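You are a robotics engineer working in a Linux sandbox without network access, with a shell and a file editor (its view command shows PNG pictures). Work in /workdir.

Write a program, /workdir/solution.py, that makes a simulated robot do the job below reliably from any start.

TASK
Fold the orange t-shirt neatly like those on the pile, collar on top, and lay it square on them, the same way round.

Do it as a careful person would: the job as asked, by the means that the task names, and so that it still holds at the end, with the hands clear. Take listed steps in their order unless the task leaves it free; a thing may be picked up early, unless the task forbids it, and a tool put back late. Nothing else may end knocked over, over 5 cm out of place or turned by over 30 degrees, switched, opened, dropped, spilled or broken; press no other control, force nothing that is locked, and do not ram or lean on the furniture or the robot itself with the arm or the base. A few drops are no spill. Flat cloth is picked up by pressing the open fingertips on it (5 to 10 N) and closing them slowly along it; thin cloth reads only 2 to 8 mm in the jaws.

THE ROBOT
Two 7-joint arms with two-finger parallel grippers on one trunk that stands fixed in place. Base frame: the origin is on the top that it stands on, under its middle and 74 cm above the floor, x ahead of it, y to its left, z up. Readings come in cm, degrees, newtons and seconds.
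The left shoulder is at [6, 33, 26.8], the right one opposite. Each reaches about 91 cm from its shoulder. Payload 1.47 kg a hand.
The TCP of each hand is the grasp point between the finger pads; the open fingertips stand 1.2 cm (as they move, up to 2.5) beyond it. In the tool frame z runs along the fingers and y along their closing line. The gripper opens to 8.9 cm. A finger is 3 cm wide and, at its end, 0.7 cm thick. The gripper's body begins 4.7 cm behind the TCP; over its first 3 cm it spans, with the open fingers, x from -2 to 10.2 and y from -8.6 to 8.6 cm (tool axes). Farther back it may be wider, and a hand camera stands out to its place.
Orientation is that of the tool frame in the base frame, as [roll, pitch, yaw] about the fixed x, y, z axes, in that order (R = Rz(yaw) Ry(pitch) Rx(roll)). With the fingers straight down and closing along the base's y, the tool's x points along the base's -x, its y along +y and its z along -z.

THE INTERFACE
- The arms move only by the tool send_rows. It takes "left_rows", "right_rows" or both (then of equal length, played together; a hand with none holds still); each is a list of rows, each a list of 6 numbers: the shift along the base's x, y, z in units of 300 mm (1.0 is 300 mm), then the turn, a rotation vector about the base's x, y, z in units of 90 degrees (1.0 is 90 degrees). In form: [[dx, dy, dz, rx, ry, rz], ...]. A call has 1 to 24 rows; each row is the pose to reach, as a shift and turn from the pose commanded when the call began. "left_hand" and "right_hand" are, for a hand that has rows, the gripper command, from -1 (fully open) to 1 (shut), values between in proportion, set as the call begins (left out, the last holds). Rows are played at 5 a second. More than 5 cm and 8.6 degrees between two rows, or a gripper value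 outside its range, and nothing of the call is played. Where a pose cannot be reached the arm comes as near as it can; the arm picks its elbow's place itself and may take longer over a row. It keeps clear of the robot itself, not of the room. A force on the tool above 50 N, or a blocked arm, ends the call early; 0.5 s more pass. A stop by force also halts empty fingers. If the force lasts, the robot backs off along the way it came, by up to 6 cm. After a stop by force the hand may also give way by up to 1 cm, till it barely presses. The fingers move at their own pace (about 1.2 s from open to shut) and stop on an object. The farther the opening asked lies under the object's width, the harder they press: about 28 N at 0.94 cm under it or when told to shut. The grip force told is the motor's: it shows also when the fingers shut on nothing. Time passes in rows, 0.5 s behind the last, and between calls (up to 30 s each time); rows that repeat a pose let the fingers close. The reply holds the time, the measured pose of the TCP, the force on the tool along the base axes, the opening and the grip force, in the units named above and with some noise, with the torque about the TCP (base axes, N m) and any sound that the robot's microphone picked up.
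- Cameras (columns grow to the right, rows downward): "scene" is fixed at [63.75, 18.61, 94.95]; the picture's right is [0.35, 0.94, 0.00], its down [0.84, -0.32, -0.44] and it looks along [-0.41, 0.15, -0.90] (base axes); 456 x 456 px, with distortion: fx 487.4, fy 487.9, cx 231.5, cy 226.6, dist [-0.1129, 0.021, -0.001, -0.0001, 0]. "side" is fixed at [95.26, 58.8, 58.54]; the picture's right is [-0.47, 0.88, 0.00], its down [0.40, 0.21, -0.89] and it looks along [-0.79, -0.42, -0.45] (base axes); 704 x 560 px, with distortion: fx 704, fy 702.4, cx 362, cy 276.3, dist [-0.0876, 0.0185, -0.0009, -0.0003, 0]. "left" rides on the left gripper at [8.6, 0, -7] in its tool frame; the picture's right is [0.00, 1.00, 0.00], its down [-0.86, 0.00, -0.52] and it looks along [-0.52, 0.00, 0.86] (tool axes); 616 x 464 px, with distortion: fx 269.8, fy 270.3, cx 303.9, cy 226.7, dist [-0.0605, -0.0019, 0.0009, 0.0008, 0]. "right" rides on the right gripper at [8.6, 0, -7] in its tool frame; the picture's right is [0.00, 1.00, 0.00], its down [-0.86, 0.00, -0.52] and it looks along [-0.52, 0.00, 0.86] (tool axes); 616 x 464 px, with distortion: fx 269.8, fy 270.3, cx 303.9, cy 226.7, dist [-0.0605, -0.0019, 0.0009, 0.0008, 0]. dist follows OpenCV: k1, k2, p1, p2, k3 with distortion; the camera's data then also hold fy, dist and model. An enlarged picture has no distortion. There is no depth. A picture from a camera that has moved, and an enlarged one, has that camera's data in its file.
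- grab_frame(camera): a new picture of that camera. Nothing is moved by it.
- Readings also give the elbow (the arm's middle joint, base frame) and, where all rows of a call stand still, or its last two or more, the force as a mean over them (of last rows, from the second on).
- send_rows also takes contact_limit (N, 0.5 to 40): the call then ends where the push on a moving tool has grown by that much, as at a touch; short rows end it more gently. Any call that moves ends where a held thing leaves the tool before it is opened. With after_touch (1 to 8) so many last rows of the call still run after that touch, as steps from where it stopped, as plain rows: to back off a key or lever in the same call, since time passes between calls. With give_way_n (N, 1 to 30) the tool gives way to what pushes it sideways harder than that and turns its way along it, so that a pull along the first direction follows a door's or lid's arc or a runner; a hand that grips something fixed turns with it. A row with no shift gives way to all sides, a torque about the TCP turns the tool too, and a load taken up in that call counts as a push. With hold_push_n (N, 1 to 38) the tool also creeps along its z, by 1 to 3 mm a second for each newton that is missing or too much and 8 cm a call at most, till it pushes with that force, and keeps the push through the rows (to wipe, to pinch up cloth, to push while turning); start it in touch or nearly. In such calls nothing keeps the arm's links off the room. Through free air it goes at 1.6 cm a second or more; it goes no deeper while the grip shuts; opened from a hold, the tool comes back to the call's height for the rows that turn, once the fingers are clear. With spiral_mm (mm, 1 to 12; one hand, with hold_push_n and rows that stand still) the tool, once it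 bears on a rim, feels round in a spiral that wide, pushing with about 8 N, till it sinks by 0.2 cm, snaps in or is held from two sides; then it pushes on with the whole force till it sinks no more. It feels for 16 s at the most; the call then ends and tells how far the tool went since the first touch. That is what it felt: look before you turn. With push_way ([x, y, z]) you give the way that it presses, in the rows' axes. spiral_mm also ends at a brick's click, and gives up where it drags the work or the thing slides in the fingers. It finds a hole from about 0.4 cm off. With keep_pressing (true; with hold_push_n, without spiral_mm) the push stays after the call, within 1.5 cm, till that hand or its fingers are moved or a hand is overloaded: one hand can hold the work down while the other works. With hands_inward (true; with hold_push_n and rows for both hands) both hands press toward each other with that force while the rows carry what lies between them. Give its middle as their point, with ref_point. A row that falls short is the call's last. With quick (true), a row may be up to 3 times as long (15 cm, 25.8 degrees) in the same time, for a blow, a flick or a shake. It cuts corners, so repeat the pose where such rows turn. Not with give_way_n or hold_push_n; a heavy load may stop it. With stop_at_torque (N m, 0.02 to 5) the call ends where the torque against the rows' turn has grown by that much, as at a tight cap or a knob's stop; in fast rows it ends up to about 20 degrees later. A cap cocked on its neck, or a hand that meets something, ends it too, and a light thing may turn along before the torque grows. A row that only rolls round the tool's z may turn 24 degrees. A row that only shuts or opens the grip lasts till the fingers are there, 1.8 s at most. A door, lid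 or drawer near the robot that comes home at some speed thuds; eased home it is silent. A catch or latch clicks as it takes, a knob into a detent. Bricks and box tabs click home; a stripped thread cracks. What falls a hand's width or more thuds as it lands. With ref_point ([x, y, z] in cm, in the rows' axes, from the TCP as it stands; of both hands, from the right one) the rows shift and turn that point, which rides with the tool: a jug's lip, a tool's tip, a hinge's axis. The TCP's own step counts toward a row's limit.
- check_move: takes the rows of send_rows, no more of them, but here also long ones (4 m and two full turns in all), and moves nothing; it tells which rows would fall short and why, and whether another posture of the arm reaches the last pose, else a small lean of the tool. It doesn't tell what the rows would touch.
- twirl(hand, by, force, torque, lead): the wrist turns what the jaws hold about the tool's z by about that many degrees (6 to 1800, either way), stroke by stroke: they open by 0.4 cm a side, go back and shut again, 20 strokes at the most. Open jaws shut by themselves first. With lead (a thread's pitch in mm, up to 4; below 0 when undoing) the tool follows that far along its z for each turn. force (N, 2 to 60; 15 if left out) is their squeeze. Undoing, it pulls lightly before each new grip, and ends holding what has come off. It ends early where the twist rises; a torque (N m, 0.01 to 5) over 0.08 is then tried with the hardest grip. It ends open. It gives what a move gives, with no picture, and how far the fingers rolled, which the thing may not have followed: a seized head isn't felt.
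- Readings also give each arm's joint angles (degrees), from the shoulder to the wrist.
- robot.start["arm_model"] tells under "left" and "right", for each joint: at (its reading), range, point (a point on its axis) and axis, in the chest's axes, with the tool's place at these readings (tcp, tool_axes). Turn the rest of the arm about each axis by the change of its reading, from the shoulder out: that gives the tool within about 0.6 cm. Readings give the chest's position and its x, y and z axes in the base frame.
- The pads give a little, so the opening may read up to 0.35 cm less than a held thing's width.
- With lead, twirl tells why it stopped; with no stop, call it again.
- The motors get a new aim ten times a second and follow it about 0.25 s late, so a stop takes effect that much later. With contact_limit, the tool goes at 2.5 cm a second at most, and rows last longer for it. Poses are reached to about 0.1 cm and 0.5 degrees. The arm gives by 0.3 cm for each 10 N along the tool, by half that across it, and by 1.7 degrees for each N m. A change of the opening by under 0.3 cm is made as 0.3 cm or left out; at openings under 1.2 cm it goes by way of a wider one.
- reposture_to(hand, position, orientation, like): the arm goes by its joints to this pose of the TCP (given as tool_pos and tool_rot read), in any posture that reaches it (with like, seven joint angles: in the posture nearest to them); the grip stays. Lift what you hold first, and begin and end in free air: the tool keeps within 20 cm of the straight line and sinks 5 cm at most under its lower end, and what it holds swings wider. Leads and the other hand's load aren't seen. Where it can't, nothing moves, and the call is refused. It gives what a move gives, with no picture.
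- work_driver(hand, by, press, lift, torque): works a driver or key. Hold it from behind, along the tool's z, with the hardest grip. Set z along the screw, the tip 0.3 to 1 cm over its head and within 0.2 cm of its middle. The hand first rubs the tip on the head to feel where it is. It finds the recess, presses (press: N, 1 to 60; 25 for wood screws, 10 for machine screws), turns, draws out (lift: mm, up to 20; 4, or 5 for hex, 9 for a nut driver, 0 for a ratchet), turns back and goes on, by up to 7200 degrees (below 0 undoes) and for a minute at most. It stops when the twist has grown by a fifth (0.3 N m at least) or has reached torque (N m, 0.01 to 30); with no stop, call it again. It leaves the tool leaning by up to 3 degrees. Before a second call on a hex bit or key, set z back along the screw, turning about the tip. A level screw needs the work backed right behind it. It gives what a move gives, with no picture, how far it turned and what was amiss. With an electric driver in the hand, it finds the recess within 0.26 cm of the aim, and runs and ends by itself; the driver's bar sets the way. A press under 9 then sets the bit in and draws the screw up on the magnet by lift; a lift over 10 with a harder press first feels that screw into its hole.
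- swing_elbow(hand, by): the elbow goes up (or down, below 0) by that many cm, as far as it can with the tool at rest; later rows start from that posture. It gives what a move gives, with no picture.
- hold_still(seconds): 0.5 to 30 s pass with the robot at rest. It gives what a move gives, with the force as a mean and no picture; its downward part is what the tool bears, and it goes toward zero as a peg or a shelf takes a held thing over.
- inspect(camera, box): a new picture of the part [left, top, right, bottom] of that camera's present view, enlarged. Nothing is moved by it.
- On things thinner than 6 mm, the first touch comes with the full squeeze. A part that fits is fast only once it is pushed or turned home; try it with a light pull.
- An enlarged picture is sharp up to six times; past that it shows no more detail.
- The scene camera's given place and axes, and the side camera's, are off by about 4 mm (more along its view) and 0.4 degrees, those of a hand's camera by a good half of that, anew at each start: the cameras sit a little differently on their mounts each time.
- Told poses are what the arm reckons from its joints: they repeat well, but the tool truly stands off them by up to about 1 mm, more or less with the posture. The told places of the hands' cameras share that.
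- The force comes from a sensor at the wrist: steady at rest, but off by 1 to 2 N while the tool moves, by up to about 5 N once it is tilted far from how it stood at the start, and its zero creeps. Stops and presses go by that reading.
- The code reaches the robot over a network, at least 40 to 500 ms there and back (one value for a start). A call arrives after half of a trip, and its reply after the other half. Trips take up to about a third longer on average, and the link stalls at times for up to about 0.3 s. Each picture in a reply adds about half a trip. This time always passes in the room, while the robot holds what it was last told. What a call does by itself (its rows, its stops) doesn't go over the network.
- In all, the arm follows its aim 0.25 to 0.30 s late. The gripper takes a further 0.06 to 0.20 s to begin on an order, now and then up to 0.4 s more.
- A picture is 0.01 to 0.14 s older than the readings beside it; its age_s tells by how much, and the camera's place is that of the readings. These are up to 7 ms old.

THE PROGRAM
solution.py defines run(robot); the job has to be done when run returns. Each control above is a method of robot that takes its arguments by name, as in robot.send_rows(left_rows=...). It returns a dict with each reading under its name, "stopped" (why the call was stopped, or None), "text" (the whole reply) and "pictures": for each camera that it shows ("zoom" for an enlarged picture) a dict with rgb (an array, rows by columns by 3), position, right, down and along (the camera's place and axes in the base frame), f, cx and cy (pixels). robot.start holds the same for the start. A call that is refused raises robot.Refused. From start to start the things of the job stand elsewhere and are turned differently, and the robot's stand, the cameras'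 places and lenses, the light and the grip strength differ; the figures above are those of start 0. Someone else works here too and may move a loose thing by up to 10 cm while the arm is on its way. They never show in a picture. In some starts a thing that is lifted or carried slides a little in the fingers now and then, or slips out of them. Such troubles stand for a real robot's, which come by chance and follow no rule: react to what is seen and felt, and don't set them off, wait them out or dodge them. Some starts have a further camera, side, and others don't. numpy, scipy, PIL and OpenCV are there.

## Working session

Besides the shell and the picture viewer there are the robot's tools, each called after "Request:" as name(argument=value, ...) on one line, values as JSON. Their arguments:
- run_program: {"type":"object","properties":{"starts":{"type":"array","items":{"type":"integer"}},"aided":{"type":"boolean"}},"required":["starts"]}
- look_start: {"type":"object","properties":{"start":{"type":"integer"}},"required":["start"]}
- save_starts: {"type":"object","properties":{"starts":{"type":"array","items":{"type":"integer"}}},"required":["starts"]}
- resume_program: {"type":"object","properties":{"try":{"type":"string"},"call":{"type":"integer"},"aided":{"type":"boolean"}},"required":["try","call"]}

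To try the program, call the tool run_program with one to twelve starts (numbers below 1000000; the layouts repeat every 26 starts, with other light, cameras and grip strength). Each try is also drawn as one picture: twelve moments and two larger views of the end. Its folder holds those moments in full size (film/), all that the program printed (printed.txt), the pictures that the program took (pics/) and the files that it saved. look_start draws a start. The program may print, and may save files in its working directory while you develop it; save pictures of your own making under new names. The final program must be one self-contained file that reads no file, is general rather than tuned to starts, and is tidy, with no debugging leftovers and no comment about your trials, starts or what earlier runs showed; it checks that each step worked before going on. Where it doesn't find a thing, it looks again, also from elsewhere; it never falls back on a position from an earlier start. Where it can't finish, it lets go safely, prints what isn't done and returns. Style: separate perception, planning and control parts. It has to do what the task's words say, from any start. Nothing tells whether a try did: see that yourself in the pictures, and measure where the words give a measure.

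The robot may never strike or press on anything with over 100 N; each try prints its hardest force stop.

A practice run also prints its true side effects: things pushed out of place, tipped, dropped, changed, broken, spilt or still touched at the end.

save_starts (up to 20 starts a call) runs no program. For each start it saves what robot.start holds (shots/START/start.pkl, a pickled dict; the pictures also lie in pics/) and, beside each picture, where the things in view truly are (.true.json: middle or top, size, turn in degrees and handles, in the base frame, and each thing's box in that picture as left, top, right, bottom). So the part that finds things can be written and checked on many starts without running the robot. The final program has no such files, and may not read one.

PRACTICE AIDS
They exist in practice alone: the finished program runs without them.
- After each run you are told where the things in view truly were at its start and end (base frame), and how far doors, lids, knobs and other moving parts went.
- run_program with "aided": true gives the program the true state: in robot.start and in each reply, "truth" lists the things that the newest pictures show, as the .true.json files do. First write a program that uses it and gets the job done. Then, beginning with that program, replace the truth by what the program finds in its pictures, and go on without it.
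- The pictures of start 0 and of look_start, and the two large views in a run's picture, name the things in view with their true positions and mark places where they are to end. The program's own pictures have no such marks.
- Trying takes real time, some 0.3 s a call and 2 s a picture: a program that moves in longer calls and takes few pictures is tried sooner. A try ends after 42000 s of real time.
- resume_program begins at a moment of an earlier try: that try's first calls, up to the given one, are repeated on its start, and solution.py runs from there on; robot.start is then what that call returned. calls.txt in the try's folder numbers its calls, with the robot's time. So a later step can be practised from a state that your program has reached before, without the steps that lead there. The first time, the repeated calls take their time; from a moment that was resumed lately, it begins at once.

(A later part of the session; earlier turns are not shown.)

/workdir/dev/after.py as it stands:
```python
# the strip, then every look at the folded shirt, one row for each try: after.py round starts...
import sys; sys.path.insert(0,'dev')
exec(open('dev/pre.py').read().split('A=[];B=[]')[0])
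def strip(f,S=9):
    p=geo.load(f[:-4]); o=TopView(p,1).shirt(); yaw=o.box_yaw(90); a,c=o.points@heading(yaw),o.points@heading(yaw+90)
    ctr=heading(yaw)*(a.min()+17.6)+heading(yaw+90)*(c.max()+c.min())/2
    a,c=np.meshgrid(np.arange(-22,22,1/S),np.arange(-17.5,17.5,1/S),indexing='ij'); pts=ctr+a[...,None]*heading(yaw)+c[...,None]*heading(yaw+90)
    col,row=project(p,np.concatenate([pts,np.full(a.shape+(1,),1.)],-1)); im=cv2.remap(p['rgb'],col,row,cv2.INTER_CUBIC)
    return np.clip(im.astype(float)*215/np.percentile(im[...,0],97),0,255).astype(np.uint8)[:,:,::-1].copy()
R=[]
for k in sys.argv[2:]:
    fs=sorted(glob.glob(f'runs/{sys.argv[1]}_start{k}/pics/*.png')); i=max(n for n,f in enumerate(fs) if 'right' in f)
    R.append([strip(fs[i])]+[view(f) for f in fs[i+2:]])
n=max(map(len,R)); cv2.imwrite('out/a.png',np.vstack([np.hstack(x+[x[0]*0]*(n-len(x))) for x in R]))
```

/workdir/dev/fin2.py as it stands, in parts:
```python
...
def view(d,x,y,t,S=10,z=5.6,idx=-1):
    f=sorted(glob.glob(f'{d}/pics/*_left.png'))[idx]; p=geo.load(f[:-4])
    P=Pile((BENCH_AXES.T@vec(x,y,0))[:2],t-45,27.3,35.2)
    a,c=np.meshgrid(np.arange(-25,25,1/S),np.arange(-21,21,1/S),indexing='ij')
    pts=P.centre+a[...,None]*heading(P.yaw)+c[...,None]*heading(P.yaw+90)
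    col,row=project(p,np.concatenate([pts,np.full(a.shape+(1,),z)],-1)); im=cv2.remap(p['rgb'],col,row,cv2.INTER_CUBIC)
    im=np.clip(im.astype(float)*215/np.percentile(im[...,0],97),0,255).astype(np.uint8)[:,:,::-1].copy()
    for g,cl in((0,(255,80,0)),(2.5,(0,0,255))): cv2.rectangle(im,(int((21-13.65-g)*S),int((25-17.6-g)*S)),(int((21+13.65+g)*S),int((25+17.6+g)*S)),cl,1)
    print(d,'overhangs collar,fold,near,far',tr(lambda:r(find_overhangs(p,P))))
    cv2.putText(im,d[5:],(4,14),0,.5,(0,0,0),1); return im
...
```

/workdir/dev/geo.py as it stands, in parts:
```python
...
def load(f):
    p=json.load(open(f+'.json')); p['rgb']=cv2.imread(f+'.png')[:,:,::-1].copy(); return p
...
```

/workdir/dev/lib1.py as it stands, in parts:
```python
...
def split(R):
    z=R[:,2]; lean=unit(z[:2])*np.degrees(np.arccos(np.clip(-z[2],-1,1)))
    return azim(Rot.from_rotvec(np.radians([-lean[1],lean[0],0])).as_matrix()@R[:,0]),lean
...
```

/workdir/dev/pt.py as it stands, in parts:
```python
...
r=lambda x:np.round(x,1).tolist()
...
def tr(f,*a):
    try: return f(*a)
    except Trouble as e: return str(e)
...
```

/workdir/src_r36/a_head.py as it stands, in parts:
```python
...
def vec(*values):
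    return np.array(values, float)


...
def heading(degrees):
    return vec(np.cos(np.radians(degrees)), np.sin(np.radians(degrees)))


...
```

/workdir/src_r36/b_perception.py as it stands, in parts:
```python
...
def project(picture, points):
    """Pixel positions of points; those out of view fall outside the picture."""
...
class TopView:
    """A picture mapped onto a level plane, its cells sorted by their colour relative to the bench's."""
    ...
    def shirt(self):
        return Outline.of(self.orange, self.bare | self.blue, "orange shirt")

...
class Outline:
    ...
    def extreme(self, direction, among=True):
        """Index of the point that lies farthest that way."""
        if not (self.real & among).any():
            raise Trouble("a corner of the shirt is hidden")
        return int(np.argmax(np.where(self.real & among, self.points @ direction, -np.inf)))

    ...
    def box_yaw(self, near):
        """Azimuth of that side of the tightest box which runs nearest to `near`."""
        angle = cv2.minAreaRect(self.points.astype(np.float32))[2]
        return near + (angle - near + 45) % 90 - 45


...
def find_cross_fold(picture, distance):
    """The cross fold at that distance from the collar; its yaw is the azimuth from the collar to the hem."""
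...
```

```bash
cd /workdir && python3 dev/after.py 036 75424 80613 83221 && python3 -c "
import cv2;print(cv2.imread('out/a.png').shape)"; cat dev/tiles.py; cat dev/pt.py; cat src/z_dev.py
```

```text
(1188, 1260, 3)
# pictures side by side: tiles.py columns width files...
import sys,cv2,numpy as np
n,w=int(sys.argv[1]),int(sys.argv[2]); I=[]
for f in sys.argv[3:]:
    im=cv2.imread(f); im=cv2.resize(im,(w,int(w*im.shape[0]/im.shape[1])),interpolation=cv2.INTER_CUBIC); cv2.putText(im,f.split('/')[1][9:]+' '+f.split('/')[-1][:-4],(4,14),0,.5,(0,0,255),1); I.append(im)
h=max(i.shape[0] for i in I); I=[np.vstack([i,np.zeros((h-i.shape[0],w,3),np.uint8)]) for i in I]
while len(I)%n: I.append(I[0]*0)
cv2.imwrite('out/a.png',np.vstack([np.hstack(I[i:i+n]) for i in range(0,len(I),n)]))
import sys,glob,json,re,time,numpy as np,cv2
sys.path.insert(0,'dev'); import geo
exec(open('src/a_head.py').read()+open('src/b_perception.py').read())
find_overhangs=lambda p,P:find_fit(p,P).overhangs
r=lambda x:np.round(x,1).tolist()
def truth(k):
    T={}
    for f in glob.glob(f'shots/{k%26}/pics/*.true.json'):
        for t in json.load(open(f))['things']: T['o' if 'orange' in t['name'] else 'top' if t['centre'][2]>2 else 'low']=t
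    return T
def pic(d,cam,i): return geo.load(sorted(glob.glob(f'{d}/pics/*_{cam}.png'))[i][:-4])
def tr(f,*a):
    try: return f(*a)
    except Trouble as e: return str(e)
if __name__=='__main__':
  for d in sorted(glob.glob('runs/00[47]_*')):
    k=int(d.split('start')[1]); T=truth(k); p=pic(d,'left',1); print(d); t0=time.time()
    P=tr(find_pile,p); t0=time.time()-t0
    if isinstance(P,str) or 'top' not in T: print('  pile',P)
    else:
        c=(BENCH_AXES.T@T['top']['centre'])[:2]; a=T['top']['yaw']-45; Q=Pile(c,a,28.6,37.2); print('  pile fold-mid err',r(Q.local(P.point(P.length/2,0))-vec(18.6,0)),'yaw',r(P.yaw-a),'size',r([P.width,P.length]),'t %.2f'%t0)
    A=(BENCH_AXES.T@T['o']['own_corners'][2])[:2]; C=(BENCH_AXES.T@T['o']['centre'])[:2]; rot=azimuth(A-C)-azimuth([13.6,-6.2]); pA=A+heading(rot)*-2.6+heading(rot+90)*-.9
    g=tr(find_loose_sleeve,p); print('  A',g if isinstance(g,str) else (r([(g[1].point-pA)@heading(rot),(g[1].point-pA)@heading(rot+90)]),r(g[1].ridge-rot),r(g[0]-C)))
    if '007' in d:
        L=open(d+'/log.txt').read(); pr=re.findall(r'\] press.*\n +l \[([^\]]*)\].*\n +r \[([^\]]*)\]',L)
        g=tr(find_trailing_sleeve,pic(d,'right',2)); print('  B',g if isinstance(g,str) else (r(g.point),r(g.ridge)),pr[1][1])
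        g=tr(find_hem,pic(d,'left',2),9.6); print('  H',g if isinstance(g,str) else (r(g.point),r(g.ridge)),pr[2][0])
        if k!=5:
            g=tr(find_shoulder,pic(d,'right',3),7.7); print('  S',g if isinstance(g,str) else (r(g.point),r(g.ridge)),pr[3][1])
            g=tr(find_strip,pic(d,'right',4)); print('  strip',g if isinstance(g,str) else (r(g.yaw),r(g.collar),r(g.length),[tr(lambda y:r(g.width(y)),y) for y in(8,20,36)]))


# ======== development harness
import time, traceback, sys
KEYS = {}
VARIANTS = {}
_t0 = time.time(); _T = {}
def log(*a):
    with open('log.txt', 'a') as f: print(*a, file=f)
def _r(x): return np.round(np.asarray(x, float), 1).tolist()
def _truth(rep):
    for t in rep.get('truth', []) or []:
        _T['shirt' if 'orange' in t['name'] else 'top' if t['centre'][2] > 2 else 'low'] = t
def _who():
    f = sys._getframe(); n = []
    while f:
        if isinstance(f.f_locals.get('self'), (Job, Hands)) and f.f_code.co_name[0] != '_' and f.f_code.co_name not in ('do', 'move'): n.append(f.f_code.co_name)
        f = f.f_back
    return '/'.join(n[::-1])
def take(s, what): pass
_send, _look = Hands._send, Hands.look
def _dsend(s, **a):
    stop = _send(s, **a); hands = [h for h in HANDS if h + '_rows' in a]
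    if 1:
        L = s.readings; what = _who(); take(s, what)
        f = lambda h: f"{h[0]} {_r(s.measured(h)[:3])} L{np.linalg.norm(s.measured(h)[4:]):.0f} F{_r(s.force(h))} w{s.opening(h)} el{(BENCH_AXES.T@L[h+'_elbow'])[0]:.0f} j7 {L[h+'_joint angles'][6]:.0f}".replace(', ', ',')
        log(f"t={L['time_s']} {what} | " + ' | '.join(f(h) for h in hands), stop[:150])
    return stop
def _dlook(s, camera):
    p = _look(s, camera); _truth(s.readings); take(s, p); t = _T.get('shirt'); o = ''
    if t: o += f" own {_r(np.array(t['own_corners'])@BENCH_AXES)} neck {_r(np.array(t['neck'])@BENCH_AXES)} top {t['top_z']} size {t.get('size')}"
    for n in ('top', 'low'):
        if n in _T: o += f" {n} {_r((np.array(_T[n]['centre'])@BENCH_AXES)[:2])} {_T[n]['yaw']-45:.0f}"
    if camera in HANDS: log('   look', camera, o.replace(', ', ','))
    return p
Hands._send, Hands.look = _dsend, _dlook
def _peek(s, c):
    if c in HANDS or c in _cams: s.hands.look(c)
_cams = []
_ts = Job.take_strip
def _dts(s): _peek(s, 'left'); return _ts(s)
Job.take_strip = _dts
_ov = Job.look_at_fit
def _dov(s): log(f"PILE {_r(s.pile.centre)} {s.pile.yaw:.1f}"); return _ov(s)
Job.look_at_fit = _dov
def _show(x):
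    if isinstance(x, CrossFold): return f"Fold {_r(x.middle)} yaw {x.yaw:.1f} width {x.width:.1f}"
    if isinstance(x, Heap): return f"Heap {_r(x.middle)} tip {_r(x.tip)} side {x.side:.0f}"
    if isinstance(x, Pile): return f"Pile {_r(x.centre)} {x.yaw:.1f} {x.width:.1f}x{x.length:.1f}"
    if isinstance(x, Grip): return f"Grip {_r(x.point)} {x.ridge:.0f}"
    if isinstance(x, tuple): return ' '.join(map(_show, x))
    return str(_r(x)) if isinstance(x, (np.ndarray, float)) else str(x)
def _wrapf(n, f):
    def g(*a, **k):
        try: x = f(*a, **k)
        except Trouble as e: log('   >', n, 'FAILED', e); raise
        try: log('   >', n, _show(x))
        except Exception: log('   >', n, '?')
        return x
    return g
for _n in list(globals()):
    if _n.startswith(('find_', 'track_', 'plan_', 'overhangs')): globals()[_n] = _wrapf(_n, globals()[_n])
_run = run
def run(robot):
    _cams.extend(robot.start['pictures'])
    if KEYS:
        k = min(KEYS, key=lambda s: np.linalg.norm(np.array(KEYS[s]) - robot.start['left_tool_pos'])); globals().update(VARIANTS.get(k, {})); log('variant', k)
    try: _run(robot)
    except Exception: log(traceback.format_exc()); traceback.print_exc()
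    log('real', round(time.time() - _t0))
_rows0 = Hands._rows
def _drows(s, hands, legs):
    rows = _rows0(s, hands, legs)
    for h in hands:
        y = [s.aim[h][3]] + [r[h][3] for r in rows]
        if np.ptp(y) > 150 and s.opening(h) < 1: log('   !! big turn', h, _r(y))
    return rows
Hands._rows = _drows
```

View /workdir/out/a.png

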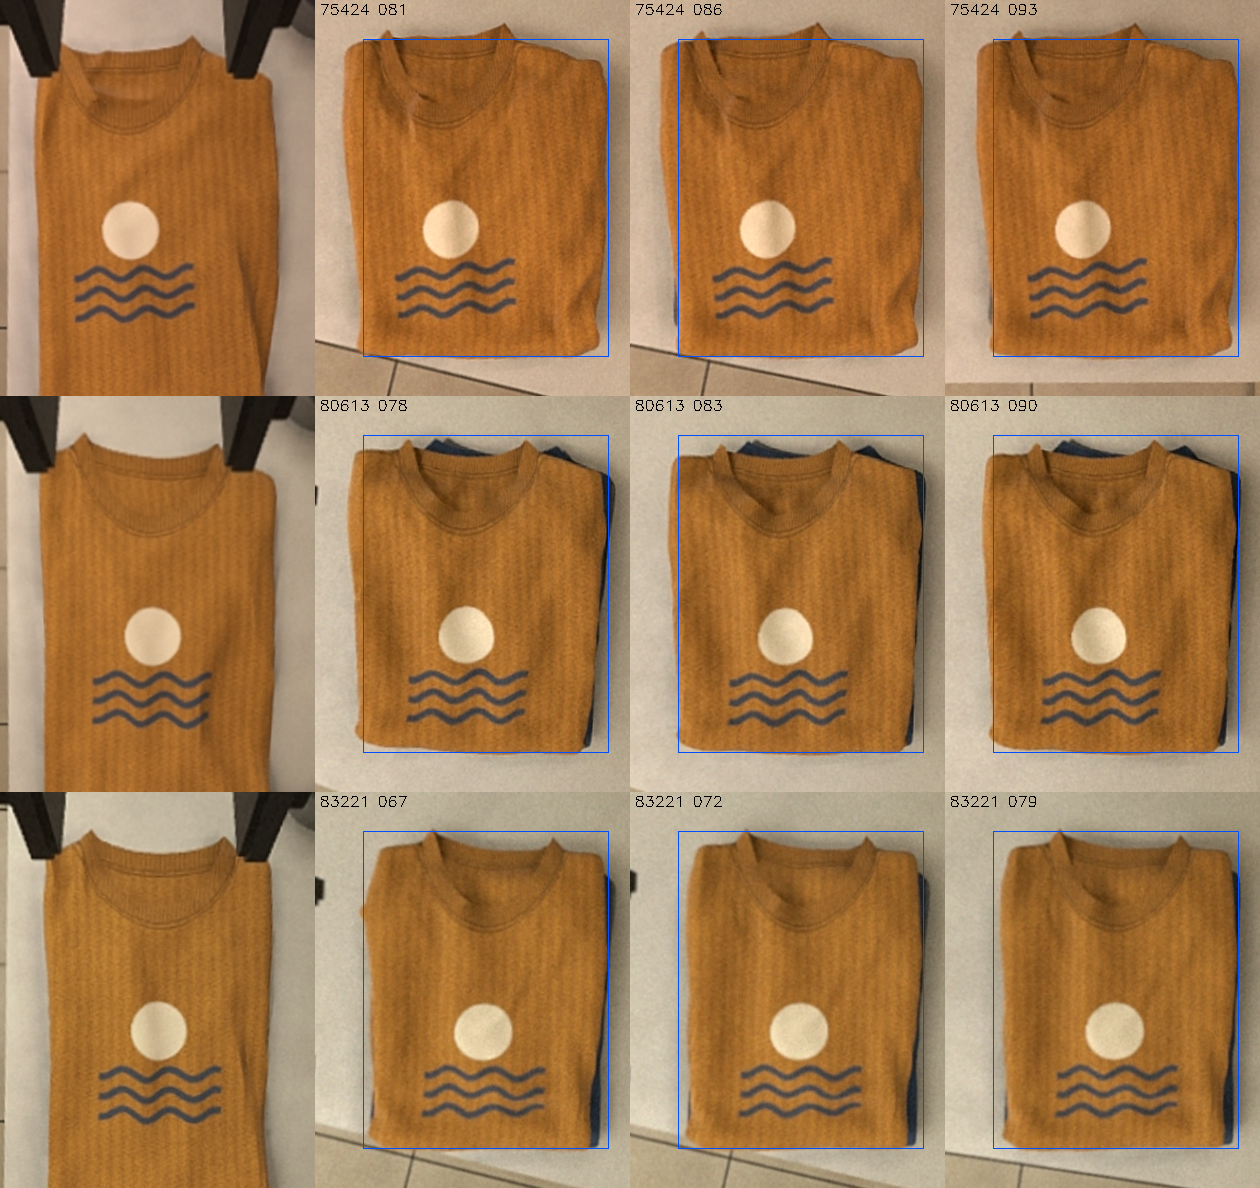

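```bash
cd /workdir && cat > dev/sh.py <<'E'
# ortho views of the hem and shoulder pictures with the grips found: sh.py round starts...
import sys; sys.path.insert(0,'dev')
from pt import *
def ortho(p,u0,u1,v0,v1,S=9,z=.5):
    u,v=np.meshgrid(np.arange(u0,u1,1/S),np.arange(v0,v1,1/S),indexing='ij')
    col,row=project(p,np.stack([u,v,np.full_like(u,z)],-1)); im=cv2.remap(p['rgb'],col,row,cv2.INTER_CUBIC)
    im=np.clip(im.astype(float)*215/np.percentile(im[...,0],97),0,255).astype(np.uint8)[:,:,::-1].copy()
    return im,(lambda q:(int((q[1]-v0)*S),int((q[0]-u0)*S)))
def pics(d):
    fs=sorted(glob.glob(f'{d}/pics/*.png'))[4:]; fs=[f for f in fs if f.endswith(('left.png','right.png')) and '/000_' not in f]
    R=[f for f in fs if 'right' in f]; i=fs.index(R[-1]); sh=R[-2]; hem=[f for f in fs[:fs.index(sh)] if 'left' in f][-1]
    return hem,sh,R[-1]
if __name__=='__main__':
  I=[]
  for k in sys.argv[2:]:
    rd,k=k.split(':') if ':' in k else (sys.argv[1],k)
    hem,sh,st=pics(f'runs/{rd}_start{k}')
    p=geo.load(sh[:-4]); im,px=ortho(p,-8,42,5,45)
    g=tr(find_shoulder,p,7.0,vec(35,15))
    o=TopView(p,.5).shirt(); c=o.extreme(heading(-115), among=np.abs(35 - o.points[:, 0] - 28) < 3.5)
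    cv2.circle(im,px(o.points[c]),4,(255,0,0),-1)
    if not isinstance(g,str): cv2.circle(im,px(g.point),4,(0,0,255),-1); print(k,r(g.point),r(g.ridge),r(o.points[c]))
    cv2.putText(im,k,(4,14),0,.5,(0,0,0),1); I.append(im)
  n=4
  while len(I)%n: I.append(I[0]*0)
  cv2.imwrite('out/a.png',np.vstack([np.hstack(I[i:i+n]) for i in range(0,len(I),n)]))
E
python3 dev/sh.py 036 70202 71512 72809 74120 75424 76700 78005 79307 80613 81916 83221 84525
```

```text
70202 [12.9, 13.6] 79.0 [6.0, 11.0]
71512 [14.3, 14.8] 72.6 [7.0, 11.5]
72809 [13.5, 14.1] 75.9 [6.5, 12.3]
74120 [13.2, 15.0] 75.3 [6.2, 12.8]
75424 [12.3, 17.1] 65.5 [4.9, 15.8]
76700 [13.0, 15.8] 65.7 [5.8, 15.3]
78005 [13.2, 14.5] 74.6 [6.1, 12.6]
79307 [14.0, 15.3] 70.4 [6.8, 13.6]
80613 [13.5, 14.8] 73.6 [6.4, 12.6]
81916 [13.9, 15.1] 77.0 [6.9, 12.8]
83221 [13.8, 13.6] 77.0 [6.8, 11.6]
84525 [13.6, 14.4] 77.0 [6.6, 11.8]
```

View /workdir/out/a.png

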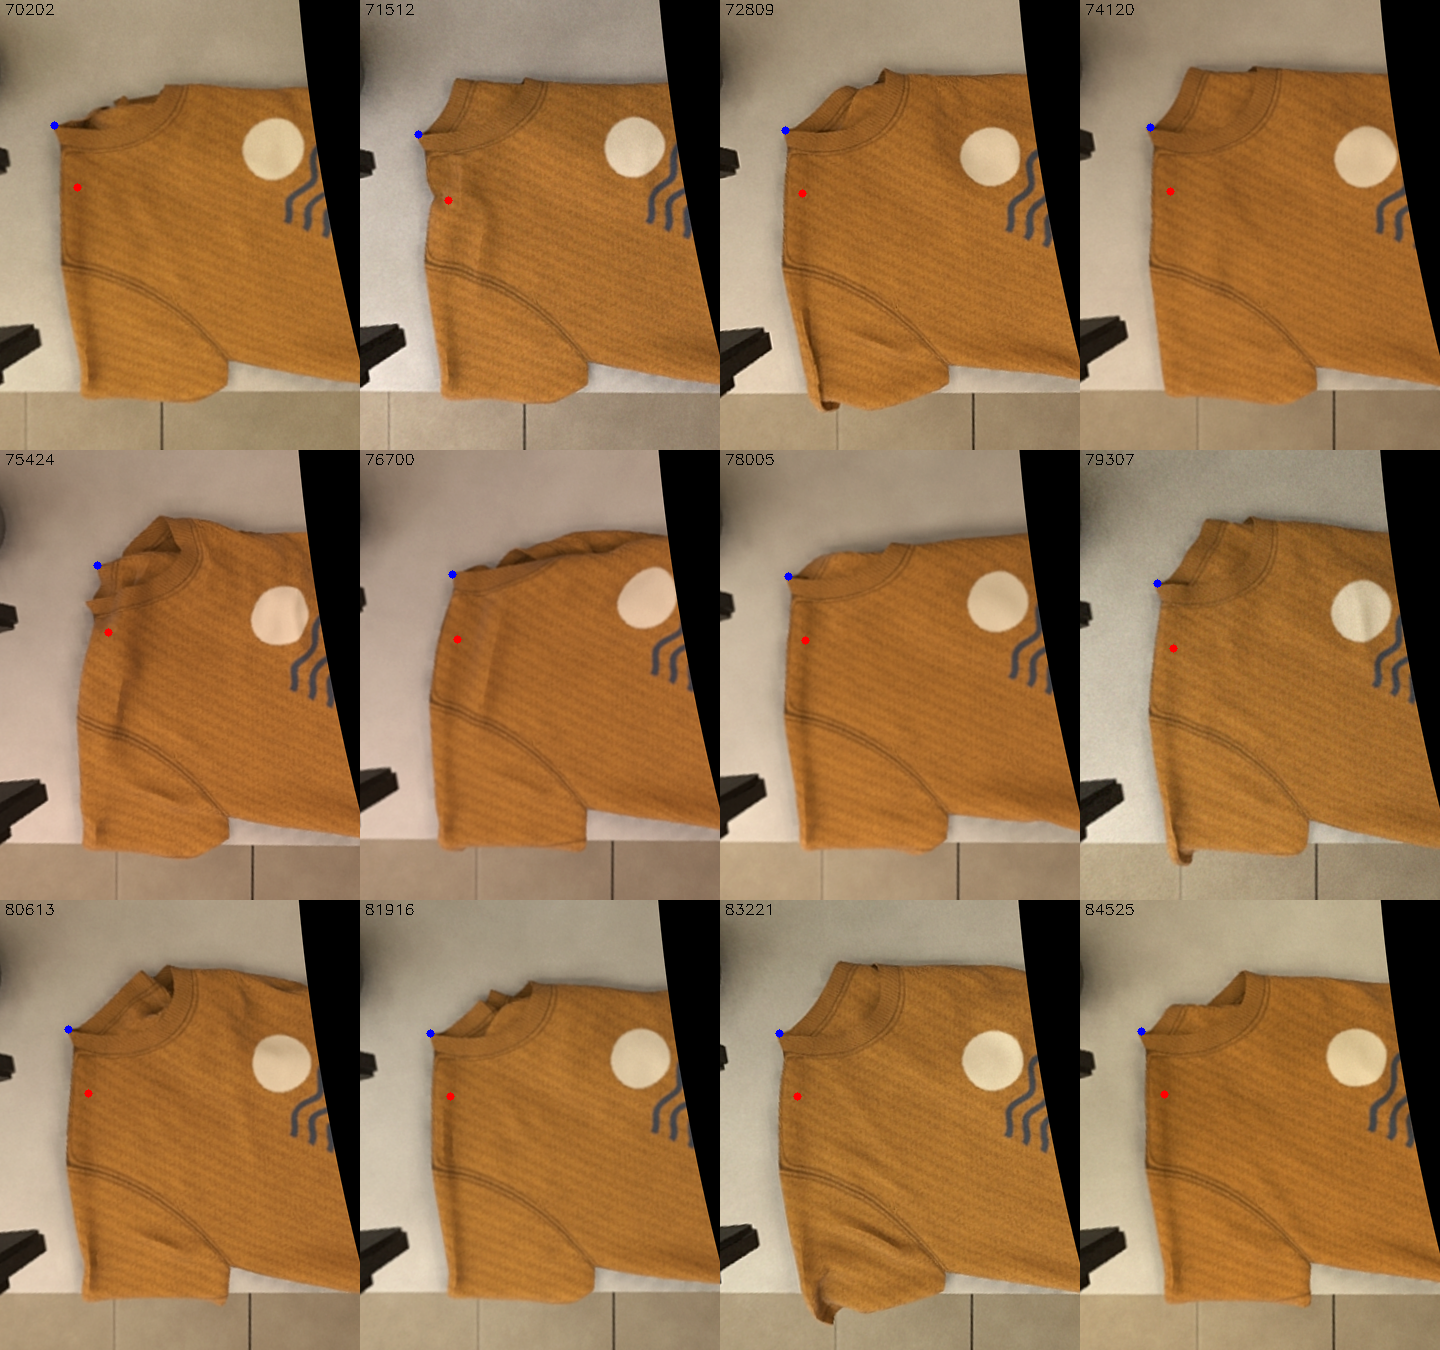

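```bash
cd /workdir && python3 dev/sh.py 033 36409 37450 38497 39543 40560 41621 43704 44740 45773 46805 47856; ls runs/032_*/pics | head -80 | tr '\n' ' '; cat dev/pre.py; sed -n 335,360p solution.py
```

```text
36409 [13.5, 14.6] 70.5 [6.2, 12.8]
37450 [13.4, 14.8] 75.0 [6.3, 12.2]
38497 [13.2, 14.4] 75.1 [6.1, 12.1]
39543 [12.7, 15.1] 77.0 [5.7, 13.3]
40560 [13.5, 14.2] 73.0 [6.4, 12.3]
41621 [12.8, 14.6] 75.0 [5.7, 12.3]
43704 [14.0, 14.3] 75.3 [6.9, 12.1]
44740 [13.4, 14.6] 73.4 [6.2, 12.3]
45773 [13.7, 14.3] 73.2 [6.5, 12.3]
46805 [12.9, 15.5] 72.7 [5.8, 13.5]
47856 [13.0, 15.3] 73.3 [5.9, 13.6]
runs/032_start0/pics: 000_left.json 000_left.png 000_right.json 000_right.png 000_scene.json 000_scene.png 000_side.json 000_side.png 003_left.json 003_left.png 005_left.json 005_left.png 013_left.json 013_left.png 014_left.json 014_left.png  runs/032_start21/pics: 000_left.json 000_left.png 000_right.json 000_right.png 000_scene.json 000_scene.png 000_side.json 000_side.png 003_left.json 003_left.png 006_left.json 006_left.png 013_left.json 013_left.png 014_left.json 014_left.png  runs/032_start29649/pics: 000_left.json 000_left.png 000_right.json 000_right.png 000_scene.json 000_scene.png 000_side.json 000_side.png 003_left.json 003_left.png 006_left.json 006_left.png 013_left.json 013_left.png 014_left.json 014_left.png  runs/032_start4/pics: 000_left.json 000_left.png 000_right.json 000_right.png 000_scene.json 000_scene.png 000_side.json 000_side.png 003_left.json 003_left.png 006_left.json 006_left.png 014_left.json 014_left.png 015_left.json 015_left.png # the folded shirt before and after the return push, each in the frame of its own box: pre.py round starts...
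import sys; sys.path.insert(0,'dev')
from pt import *
def view(f,S=9,z=5.6):
    p=geo.load(f[:-4]); o=TopView(p,z).shirt(); yaw=o.box_yaw(0)
    a,c=o.points@heading(yaw),o.points@heading(yaw+90)
    ctr=heading(yaw)*(a.max()-17.9)+heading(yaw+90)*(c.max()-13.7)
    a,c=np.meshgrid(np.arange(-22,22,1/S),np.arange(-19,16,1/S),indexing='ij')
    pts=ctr+a[...,None]*heading(yaw)+c[...,None]*heading(yaw+90)
    col,row=project(p,np.concatenate([pts,np.full(a.shape+(1,),z)],-1)); im=cv2.remap(p['rgb'],col,row,cv2.INTER_CUBIC)
    im=np.clip(im.astype(float)*215/np.percentile(im[...,0],97),0,255).astype(np.uint8)[:,:,::-1].copy()
    cv2.rectangle(im,(int((19-13.65)*S),int((22-17.6)*S)),(int((19+13.65)*S),int((22+17.6)*S)),(255,80,0),1)
    cv2.putText(im,f.split('/')[1][9:]+' '+f[-12:-9],(4,14),0,.5,(0,0,0),1); return im
A=[];B=[]
for k in sys.argv[2:]:
    fs=sorted(glob.glob(f'runs/{sys.argv[1]}_start{k}/pics/*.png')); i=max(n for n,f in enumerate(fs) if 'right' in f)
    A.append(view(fs[i+2])); B.append(view(fs[-1]))
cv2.imwrite("out/a.png",np.vstack([np.hstack(A),np.hstack(B)]))
    sides = [across[half & (np.abs(along - station) < 3)] for half in halves]
    if min(map(len, sides)) < 5:
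        raise Trouble("an edge of the strip is hidden")
    front, back = map(np.median, sides)
    return CrossFold(heading(axis) * station + heading(axis + 90) * (front + back) / 2, yaw, back - front)


@dataclass(frozen=True)
class Fit:
    """How the folded shirt lies on the pile, in the pile's own axes."""
    overhangs: np.ndarray  # past the pile's collar end, folded end, near side and far side
    side: float  # the line of the near side's straight part
    bulge: float  # how far that side stands out from the line at most
    station: float  # where it does so


def find_fit(picture, pile):
    outline = TopView(picture, PILE_HEIGHT + 1.7).shirt()
    along, across = pile.local(outline.points)
    near = (across < 0) & (np.abs(along) < pile.length / 2 - 3.5)
    if outline.real.mean() < 0.85 or not near.any():
        raise Trouble("the folded shirt is not wholly in view")
    reach = vec(-along.min(), along.max(), -across.min(), across.max())
    side = np.percentile(across[near], 70)
    return Fit(reach - np.repeat([pile.length, pile.width], 2) / 2, side, side - across[near].min(),
               along[near][across[near].argmin()])
```

View /workdir/out/a.png

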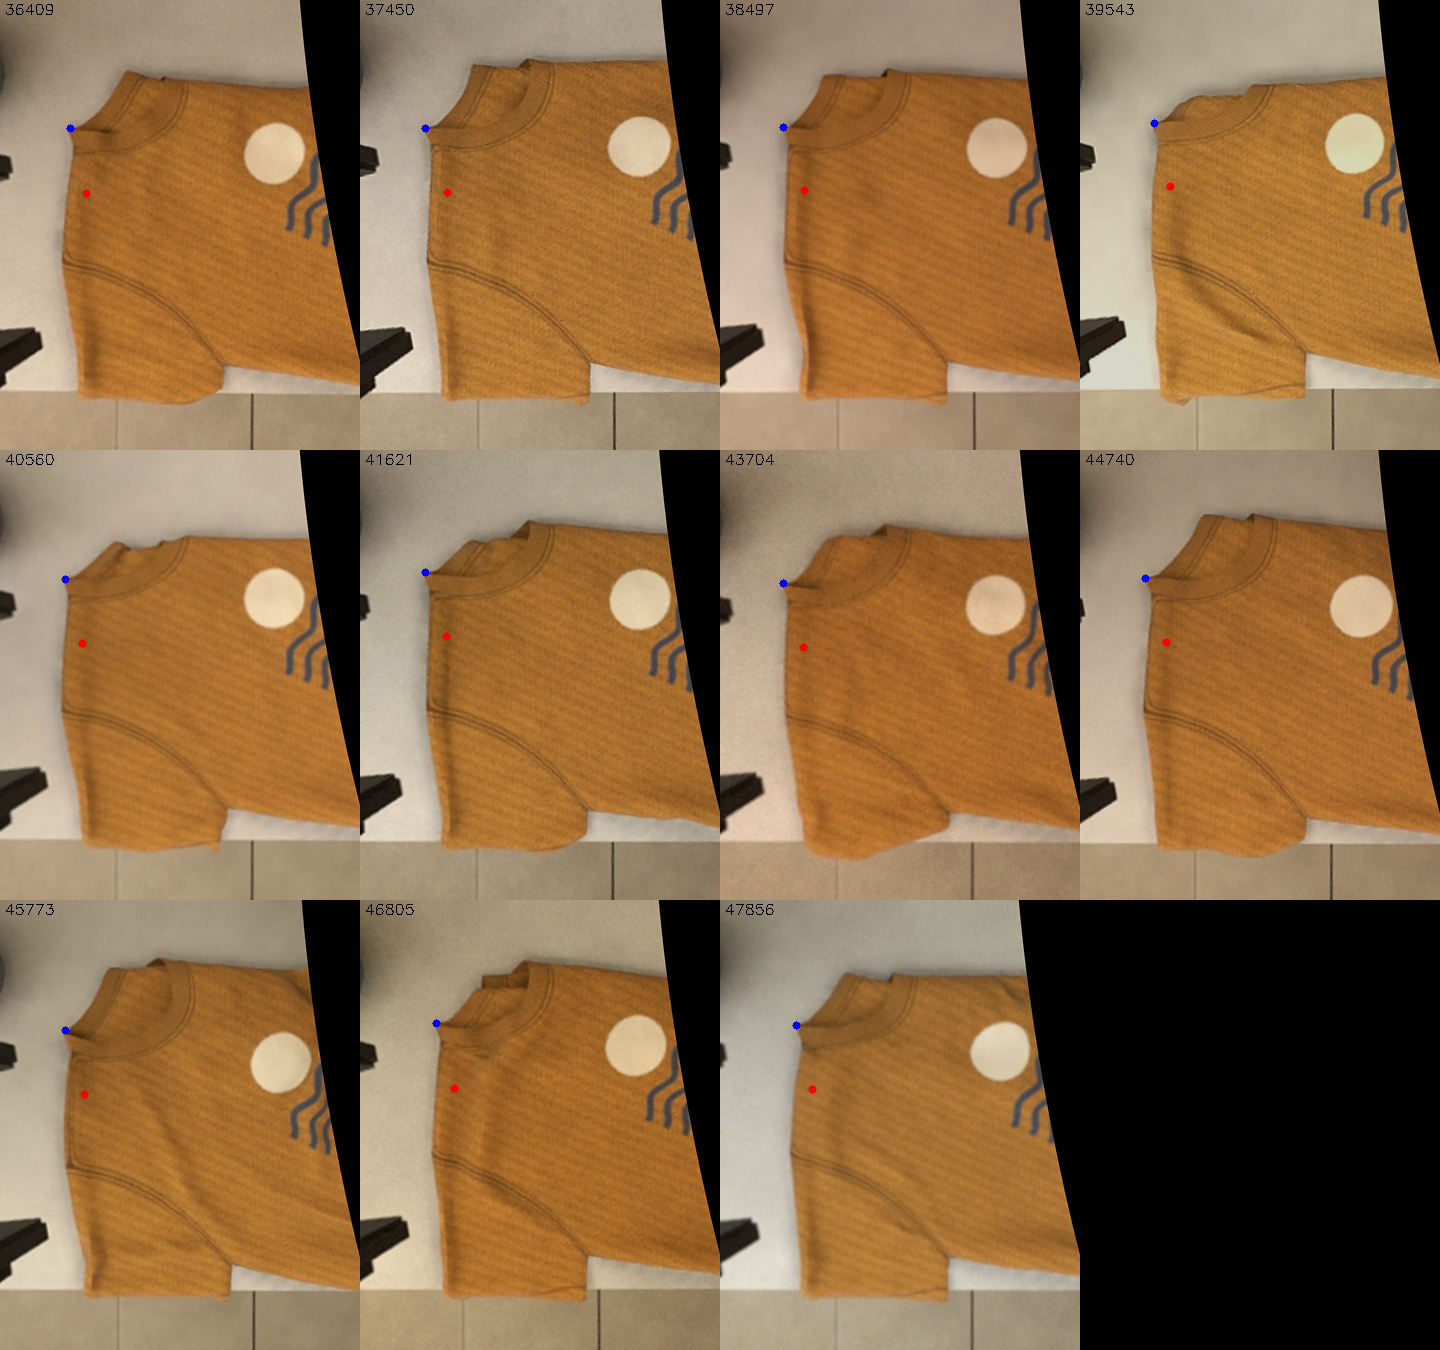

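```bash
cd /workdir && cat > dev/turn.py <<'E'
import sys; sys.path.insert(0,'dev')
from sh import *
def turning(o,n):
    a=o.points-np.roll(o.points,n,0); b=np.roll(o.points,-n,0)-o.points
    return np.degrees(np.arctan2(a[:,0]*b[:,1]-a[:,1]*b[:,0],(a*b).sum(1)))
def sun(p,z):
    u,v=np.meshgrid(np.arange(-20,45,.2),np.arange(0,110,.2),indexing='ij')
    col,row=project(p,np.stack([u,v,np.full_like(u,z)],-1)); im=cv2.remap(p['rgb'],col,row,cv2.INTER_LINEAR).astype(float)+1
    o=TopView(p,z).shirt(); m=np.zeros(u.shape,np.uint8); cv2.fillPoly(m,[np.round((o.points-[-20,0])/.2).astype(np.int32)[:,::-1]],1); m=cv2.erode(m,np.ones((15,15),np.uint8))
    g=im[...,1]; w=(m>0)&(g>1.45*np.median(g[m>0])); n,l,st,c=cv2.connectedComponentsWithStats(w.astype(np.uint8)); i=1+st[1:,4].argmax()
    return c[i][::-1]*.2+[-20,0],o
for d in sorted(glob.glob('runs/03[36]_*')):
    if '42652' in d: continue
    hem,sh,st=pics(d); p=geo.load(sh[:-4]); o=TopView(p,.5).shirt()
    c=o.extreme(heading(-115), among=np.abs(35 - o.points[:, 0] - 28) < 3.5)
    t=turning(o,4); idx=(c+np.arange(0,50))%len(t)
    pk=[(round(k*.25,1),int(t[idx[k]])) for k in range(0,49) if t[idx[k]]>15 and t[idx[k]]>=t[(idx[k]+np.arange(-3,4))%len(t)].max()]
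    s,o=sun(geo.load(st[:-4]),1); f=find_cross_fold(geo.load(st[:-4]),35.4); n=heading(f.yaw+90)
    a=(o.points-s)@heading(f.yaw); ac=(o.points-s)@n; b=np.abs(a)<3
    fs=sorted(glob.glob(d+'/pics/*_left.png')); s2,o2=sun(geo.load(fs[-1][:-4]),5.6); y=o2.box_yaw(0); a2=(o2.points-s2)@heading(y); c2=(o2.points-s2)@heading(y+90); b2=np.abs(a2)<3
    # collar tips
    top=a2<a2.min()+3; L=top&(c2<0); Rr=top&(c2>0); tips=[(a2[m].min(),c2[m][a2[m].argmin()]) for m in (L,Rr)]
    print(d[5:],pk,'| strip sun off %.1f w %.1f | final sun off %.1f collar off %.1f  tips along diff %.1f'%(-(ac[b].max()+ac[b].min())/2,np.ptp(ac[b]),-(c2[b2].max()+c2[b2].min())/2,(tips[0][1]+tips[1][1])/2-(c2.max()+c2.min())/2,tips[0][0]-tips[1][0]))
E
python3 dev/turn.py
```

```text
033_start36409 [(0.0, 60)] | strip sun off -0.4 w 24.9 | final sun off -0.4 collar off -0.3  tips along diff -0.7
033_start37450 [(0.0, 64)] | strip sun off -0.9 w 26.0 | final sun off -0.5 collar off 0.1  tips along diff -0.1
033_start38497 [(0.2, 63)] | strip sun off 0.1 w 24.4 | final sun off -0.3 collar off -0.1  tips along diff -0.0
033_start39543 [(0.0, 52)] | strip sun off 0.0 w 24.8 | final sun off -0.0 collar off -0.7  tips along diff 0.2
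033_start40560 [] | strip sun off 0.0 w 25.3 | final sun off -0.1 collar off -1.1  tips along diff 0.0
033_start41621 [(0.0, 60)] | strip sun off -1.1 w 25.9 | final sun off -0.9 collar off -1.2  tips along diff 0.1
033_start43704 [(0.0, 72)] | strip sun off -0.2 w 24.8 | final sun off -0.4 collar off -0.3  tips along diff 0.1
033_start44740 [(0.0, 75)] | strip sun off -0.4 w 25.0 | final sun off -0.5 collar off -1.0  tips along diff 0.1
033_start45773 [(0.0, 36)] | strip sun off -0.8 w 26.1 | final sun off -0.9 collar off -0.9  tips along diff 0.0
033_start46805 [(0.0, 64)] | strip sun off -0.4 w 25.0 | final sun off -0.0 collar off 0.5  tips along diff -0.3
033_start47856 [(0.0, 66)] | strip sun off -0.5 w 25.2 | final sun off -0.6 collar off 0.0  tips along diff -0.5
036_start70202 [(0.0, 71)] | strip sun off -0.3 w 24.5 | final sun off 0.5 collar off 0.3  tips along diff -0.2
036_start71512 [(0.0, 49), (5.2, 21)] | strip sun off 0.2 w 25.0 | final sun off 0.2 collar off -0.5  tips along diff 0.2
036_start72809 [(0.0, 60)] | strip sun off -0.7 w 25.7 | final sun off -0.6 collar off -0.7  tips along diff -0.6
036_start74120 [(0.0, 44)] | strip sun off -1.2 w 25.8 | final sun off -1.2 collar off -1.5  tips along diff -0.5
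036_start75424 [(0.0, 65), (4.5, 42)] | strip sun off -3.1 w 27.1 | final sun off -3.1 collar off -3.2  tips along diff 0.8
036_start76700 [(0.0, 58)] | strip sun off -0.6 w 25.8 | final sun off -0.8 collar off -2.0  tips along diff 0.0
036_start78005 [(0.2, 62)] | strip sun off -1.0 w 25.7 | final sun off -0.6 collar off -0.6  tips along diff -0.2
036_start79307 [(0.0, 56)] | strip sun off -1.1 w 26.5 | final sun off -0.3 collar off 0.8  tips along diff -0.0
036_start80613 [(0.0, 75)] | strip sun off -0.8 w 25.8 | final sun off -1.2 collar off -2.0  tips along diff 0.6
036_start81916 [(0.0, 80)] | strip sun off -0.3 w 24.7 | final sun off 0.5 collar off 0.7  tips along diff -0.4
036_start83221 [(0.0, 55)] | strip sun off -0.1 w 24.5 | final sun off -0.6 collar off -0.2  tips along diff -0.4
036_start84525 [(0.0, 65)] | strip sun off 0.2 w 24.5 | final sun off 0.3 collar off -0.1  tips along diff 0.0
```

```bash
cd /workdir && F=""; for k in 80613 83221 79307 76700 78005 84525; do F="$F $(python3 - <<E
import glob
fs=sorted(glob.glob('runs/036_start$k/pics/*.png')); i=max(n for n,f in enumerate(fs) if 'right' in f); print(fs[i+1])
E
)"; done; python3 dev/tiles.py 3 560 $F; ls runs/036_start80613 runs/036_start80613/film; tail -32 runs/036_start80613/calls.txt | cut -c1-260
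```

```text
runs/036_start80613:
calls.txt
film
film.png
pics
printed.txt
solution.py

runs/036_start80613/film:
00_0s.png
01_12s.png
02_26s.png
03_40s.png
04_52s.png
05_64s.png
06_76s.png
07_87s.png
08_101s.png
09_118s.png
10_135s.png
11_149s.png
38 69.9 s send_rows
39 76.2 s send_rows
40 78.7 s send_rows
41 81.8 s send_rows
42 81.9 s grab_frame
43 83.5 s send_rows
44 87.2 s send_rows
45 92.8 s send_rows
46 94.7 s send_rows
47 97.7 s send_rows
48 101.4 s send_rows
49 101.6 s grab_frame
50 104.3 s send_rows
51 108.2 s send_rows
52 109.9 s send_rows
53 113.0 s send_rows
54 117.7 s send_rows
55 117.8 s grab_frame
56 122.3 s send_rows
57 125.9 s send_rows
58 128.3 s send_rows
59 128.4 s grab_frame
60 134.9 s send_rows
61 136.2 s send_rows
62 138.3 s send_rows
63 138.4 s grab_frame
64 141.0 s send_rows
65 143.5 s send_rows
66 146.4 s send_rows
67 147.5 s send_rows
68 148.8 s send_rows
69 148.9 s grab_frame
```

View /workdir/out/a.png

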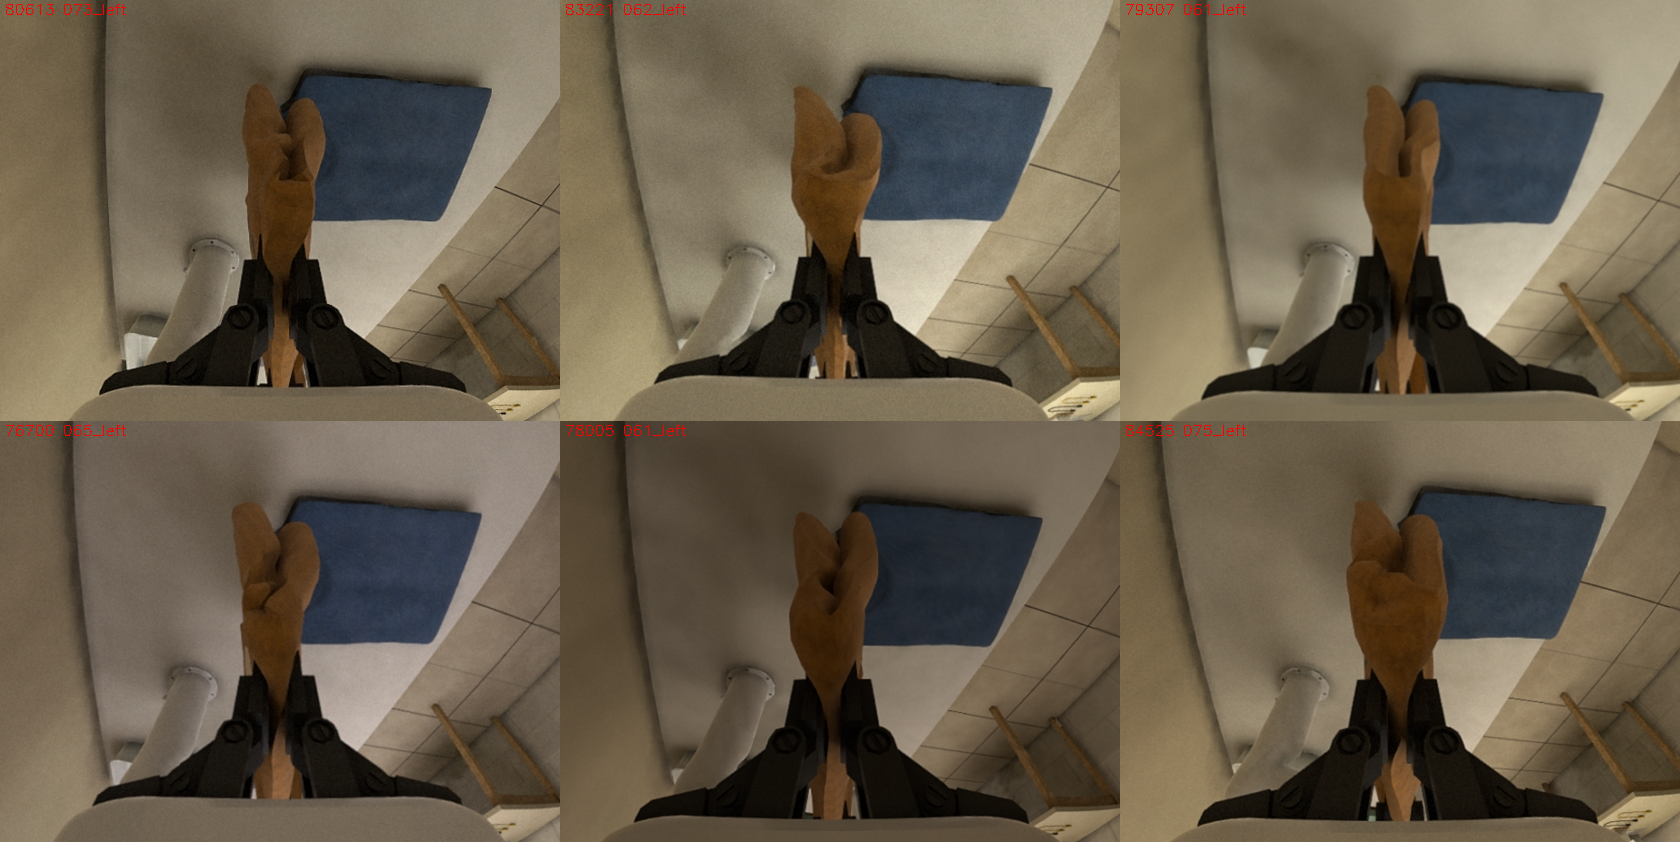

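```bash
cd /workdir && python3 -c "
import cv2
for f in ['09_118s','08_101s']: print(cv2.imread('runs/036_start80613/film/'+f+'.png').shape)"; python3 dev/tiles.py 2 800 runs/036_start80613/film/09_118s.png runs/036_start80613/film/10_135s.png; ls runs/036_start*/pics/000_side.png | wc -l
```

```text
(400, 640, 3)
(400, 640, 3)
12
```

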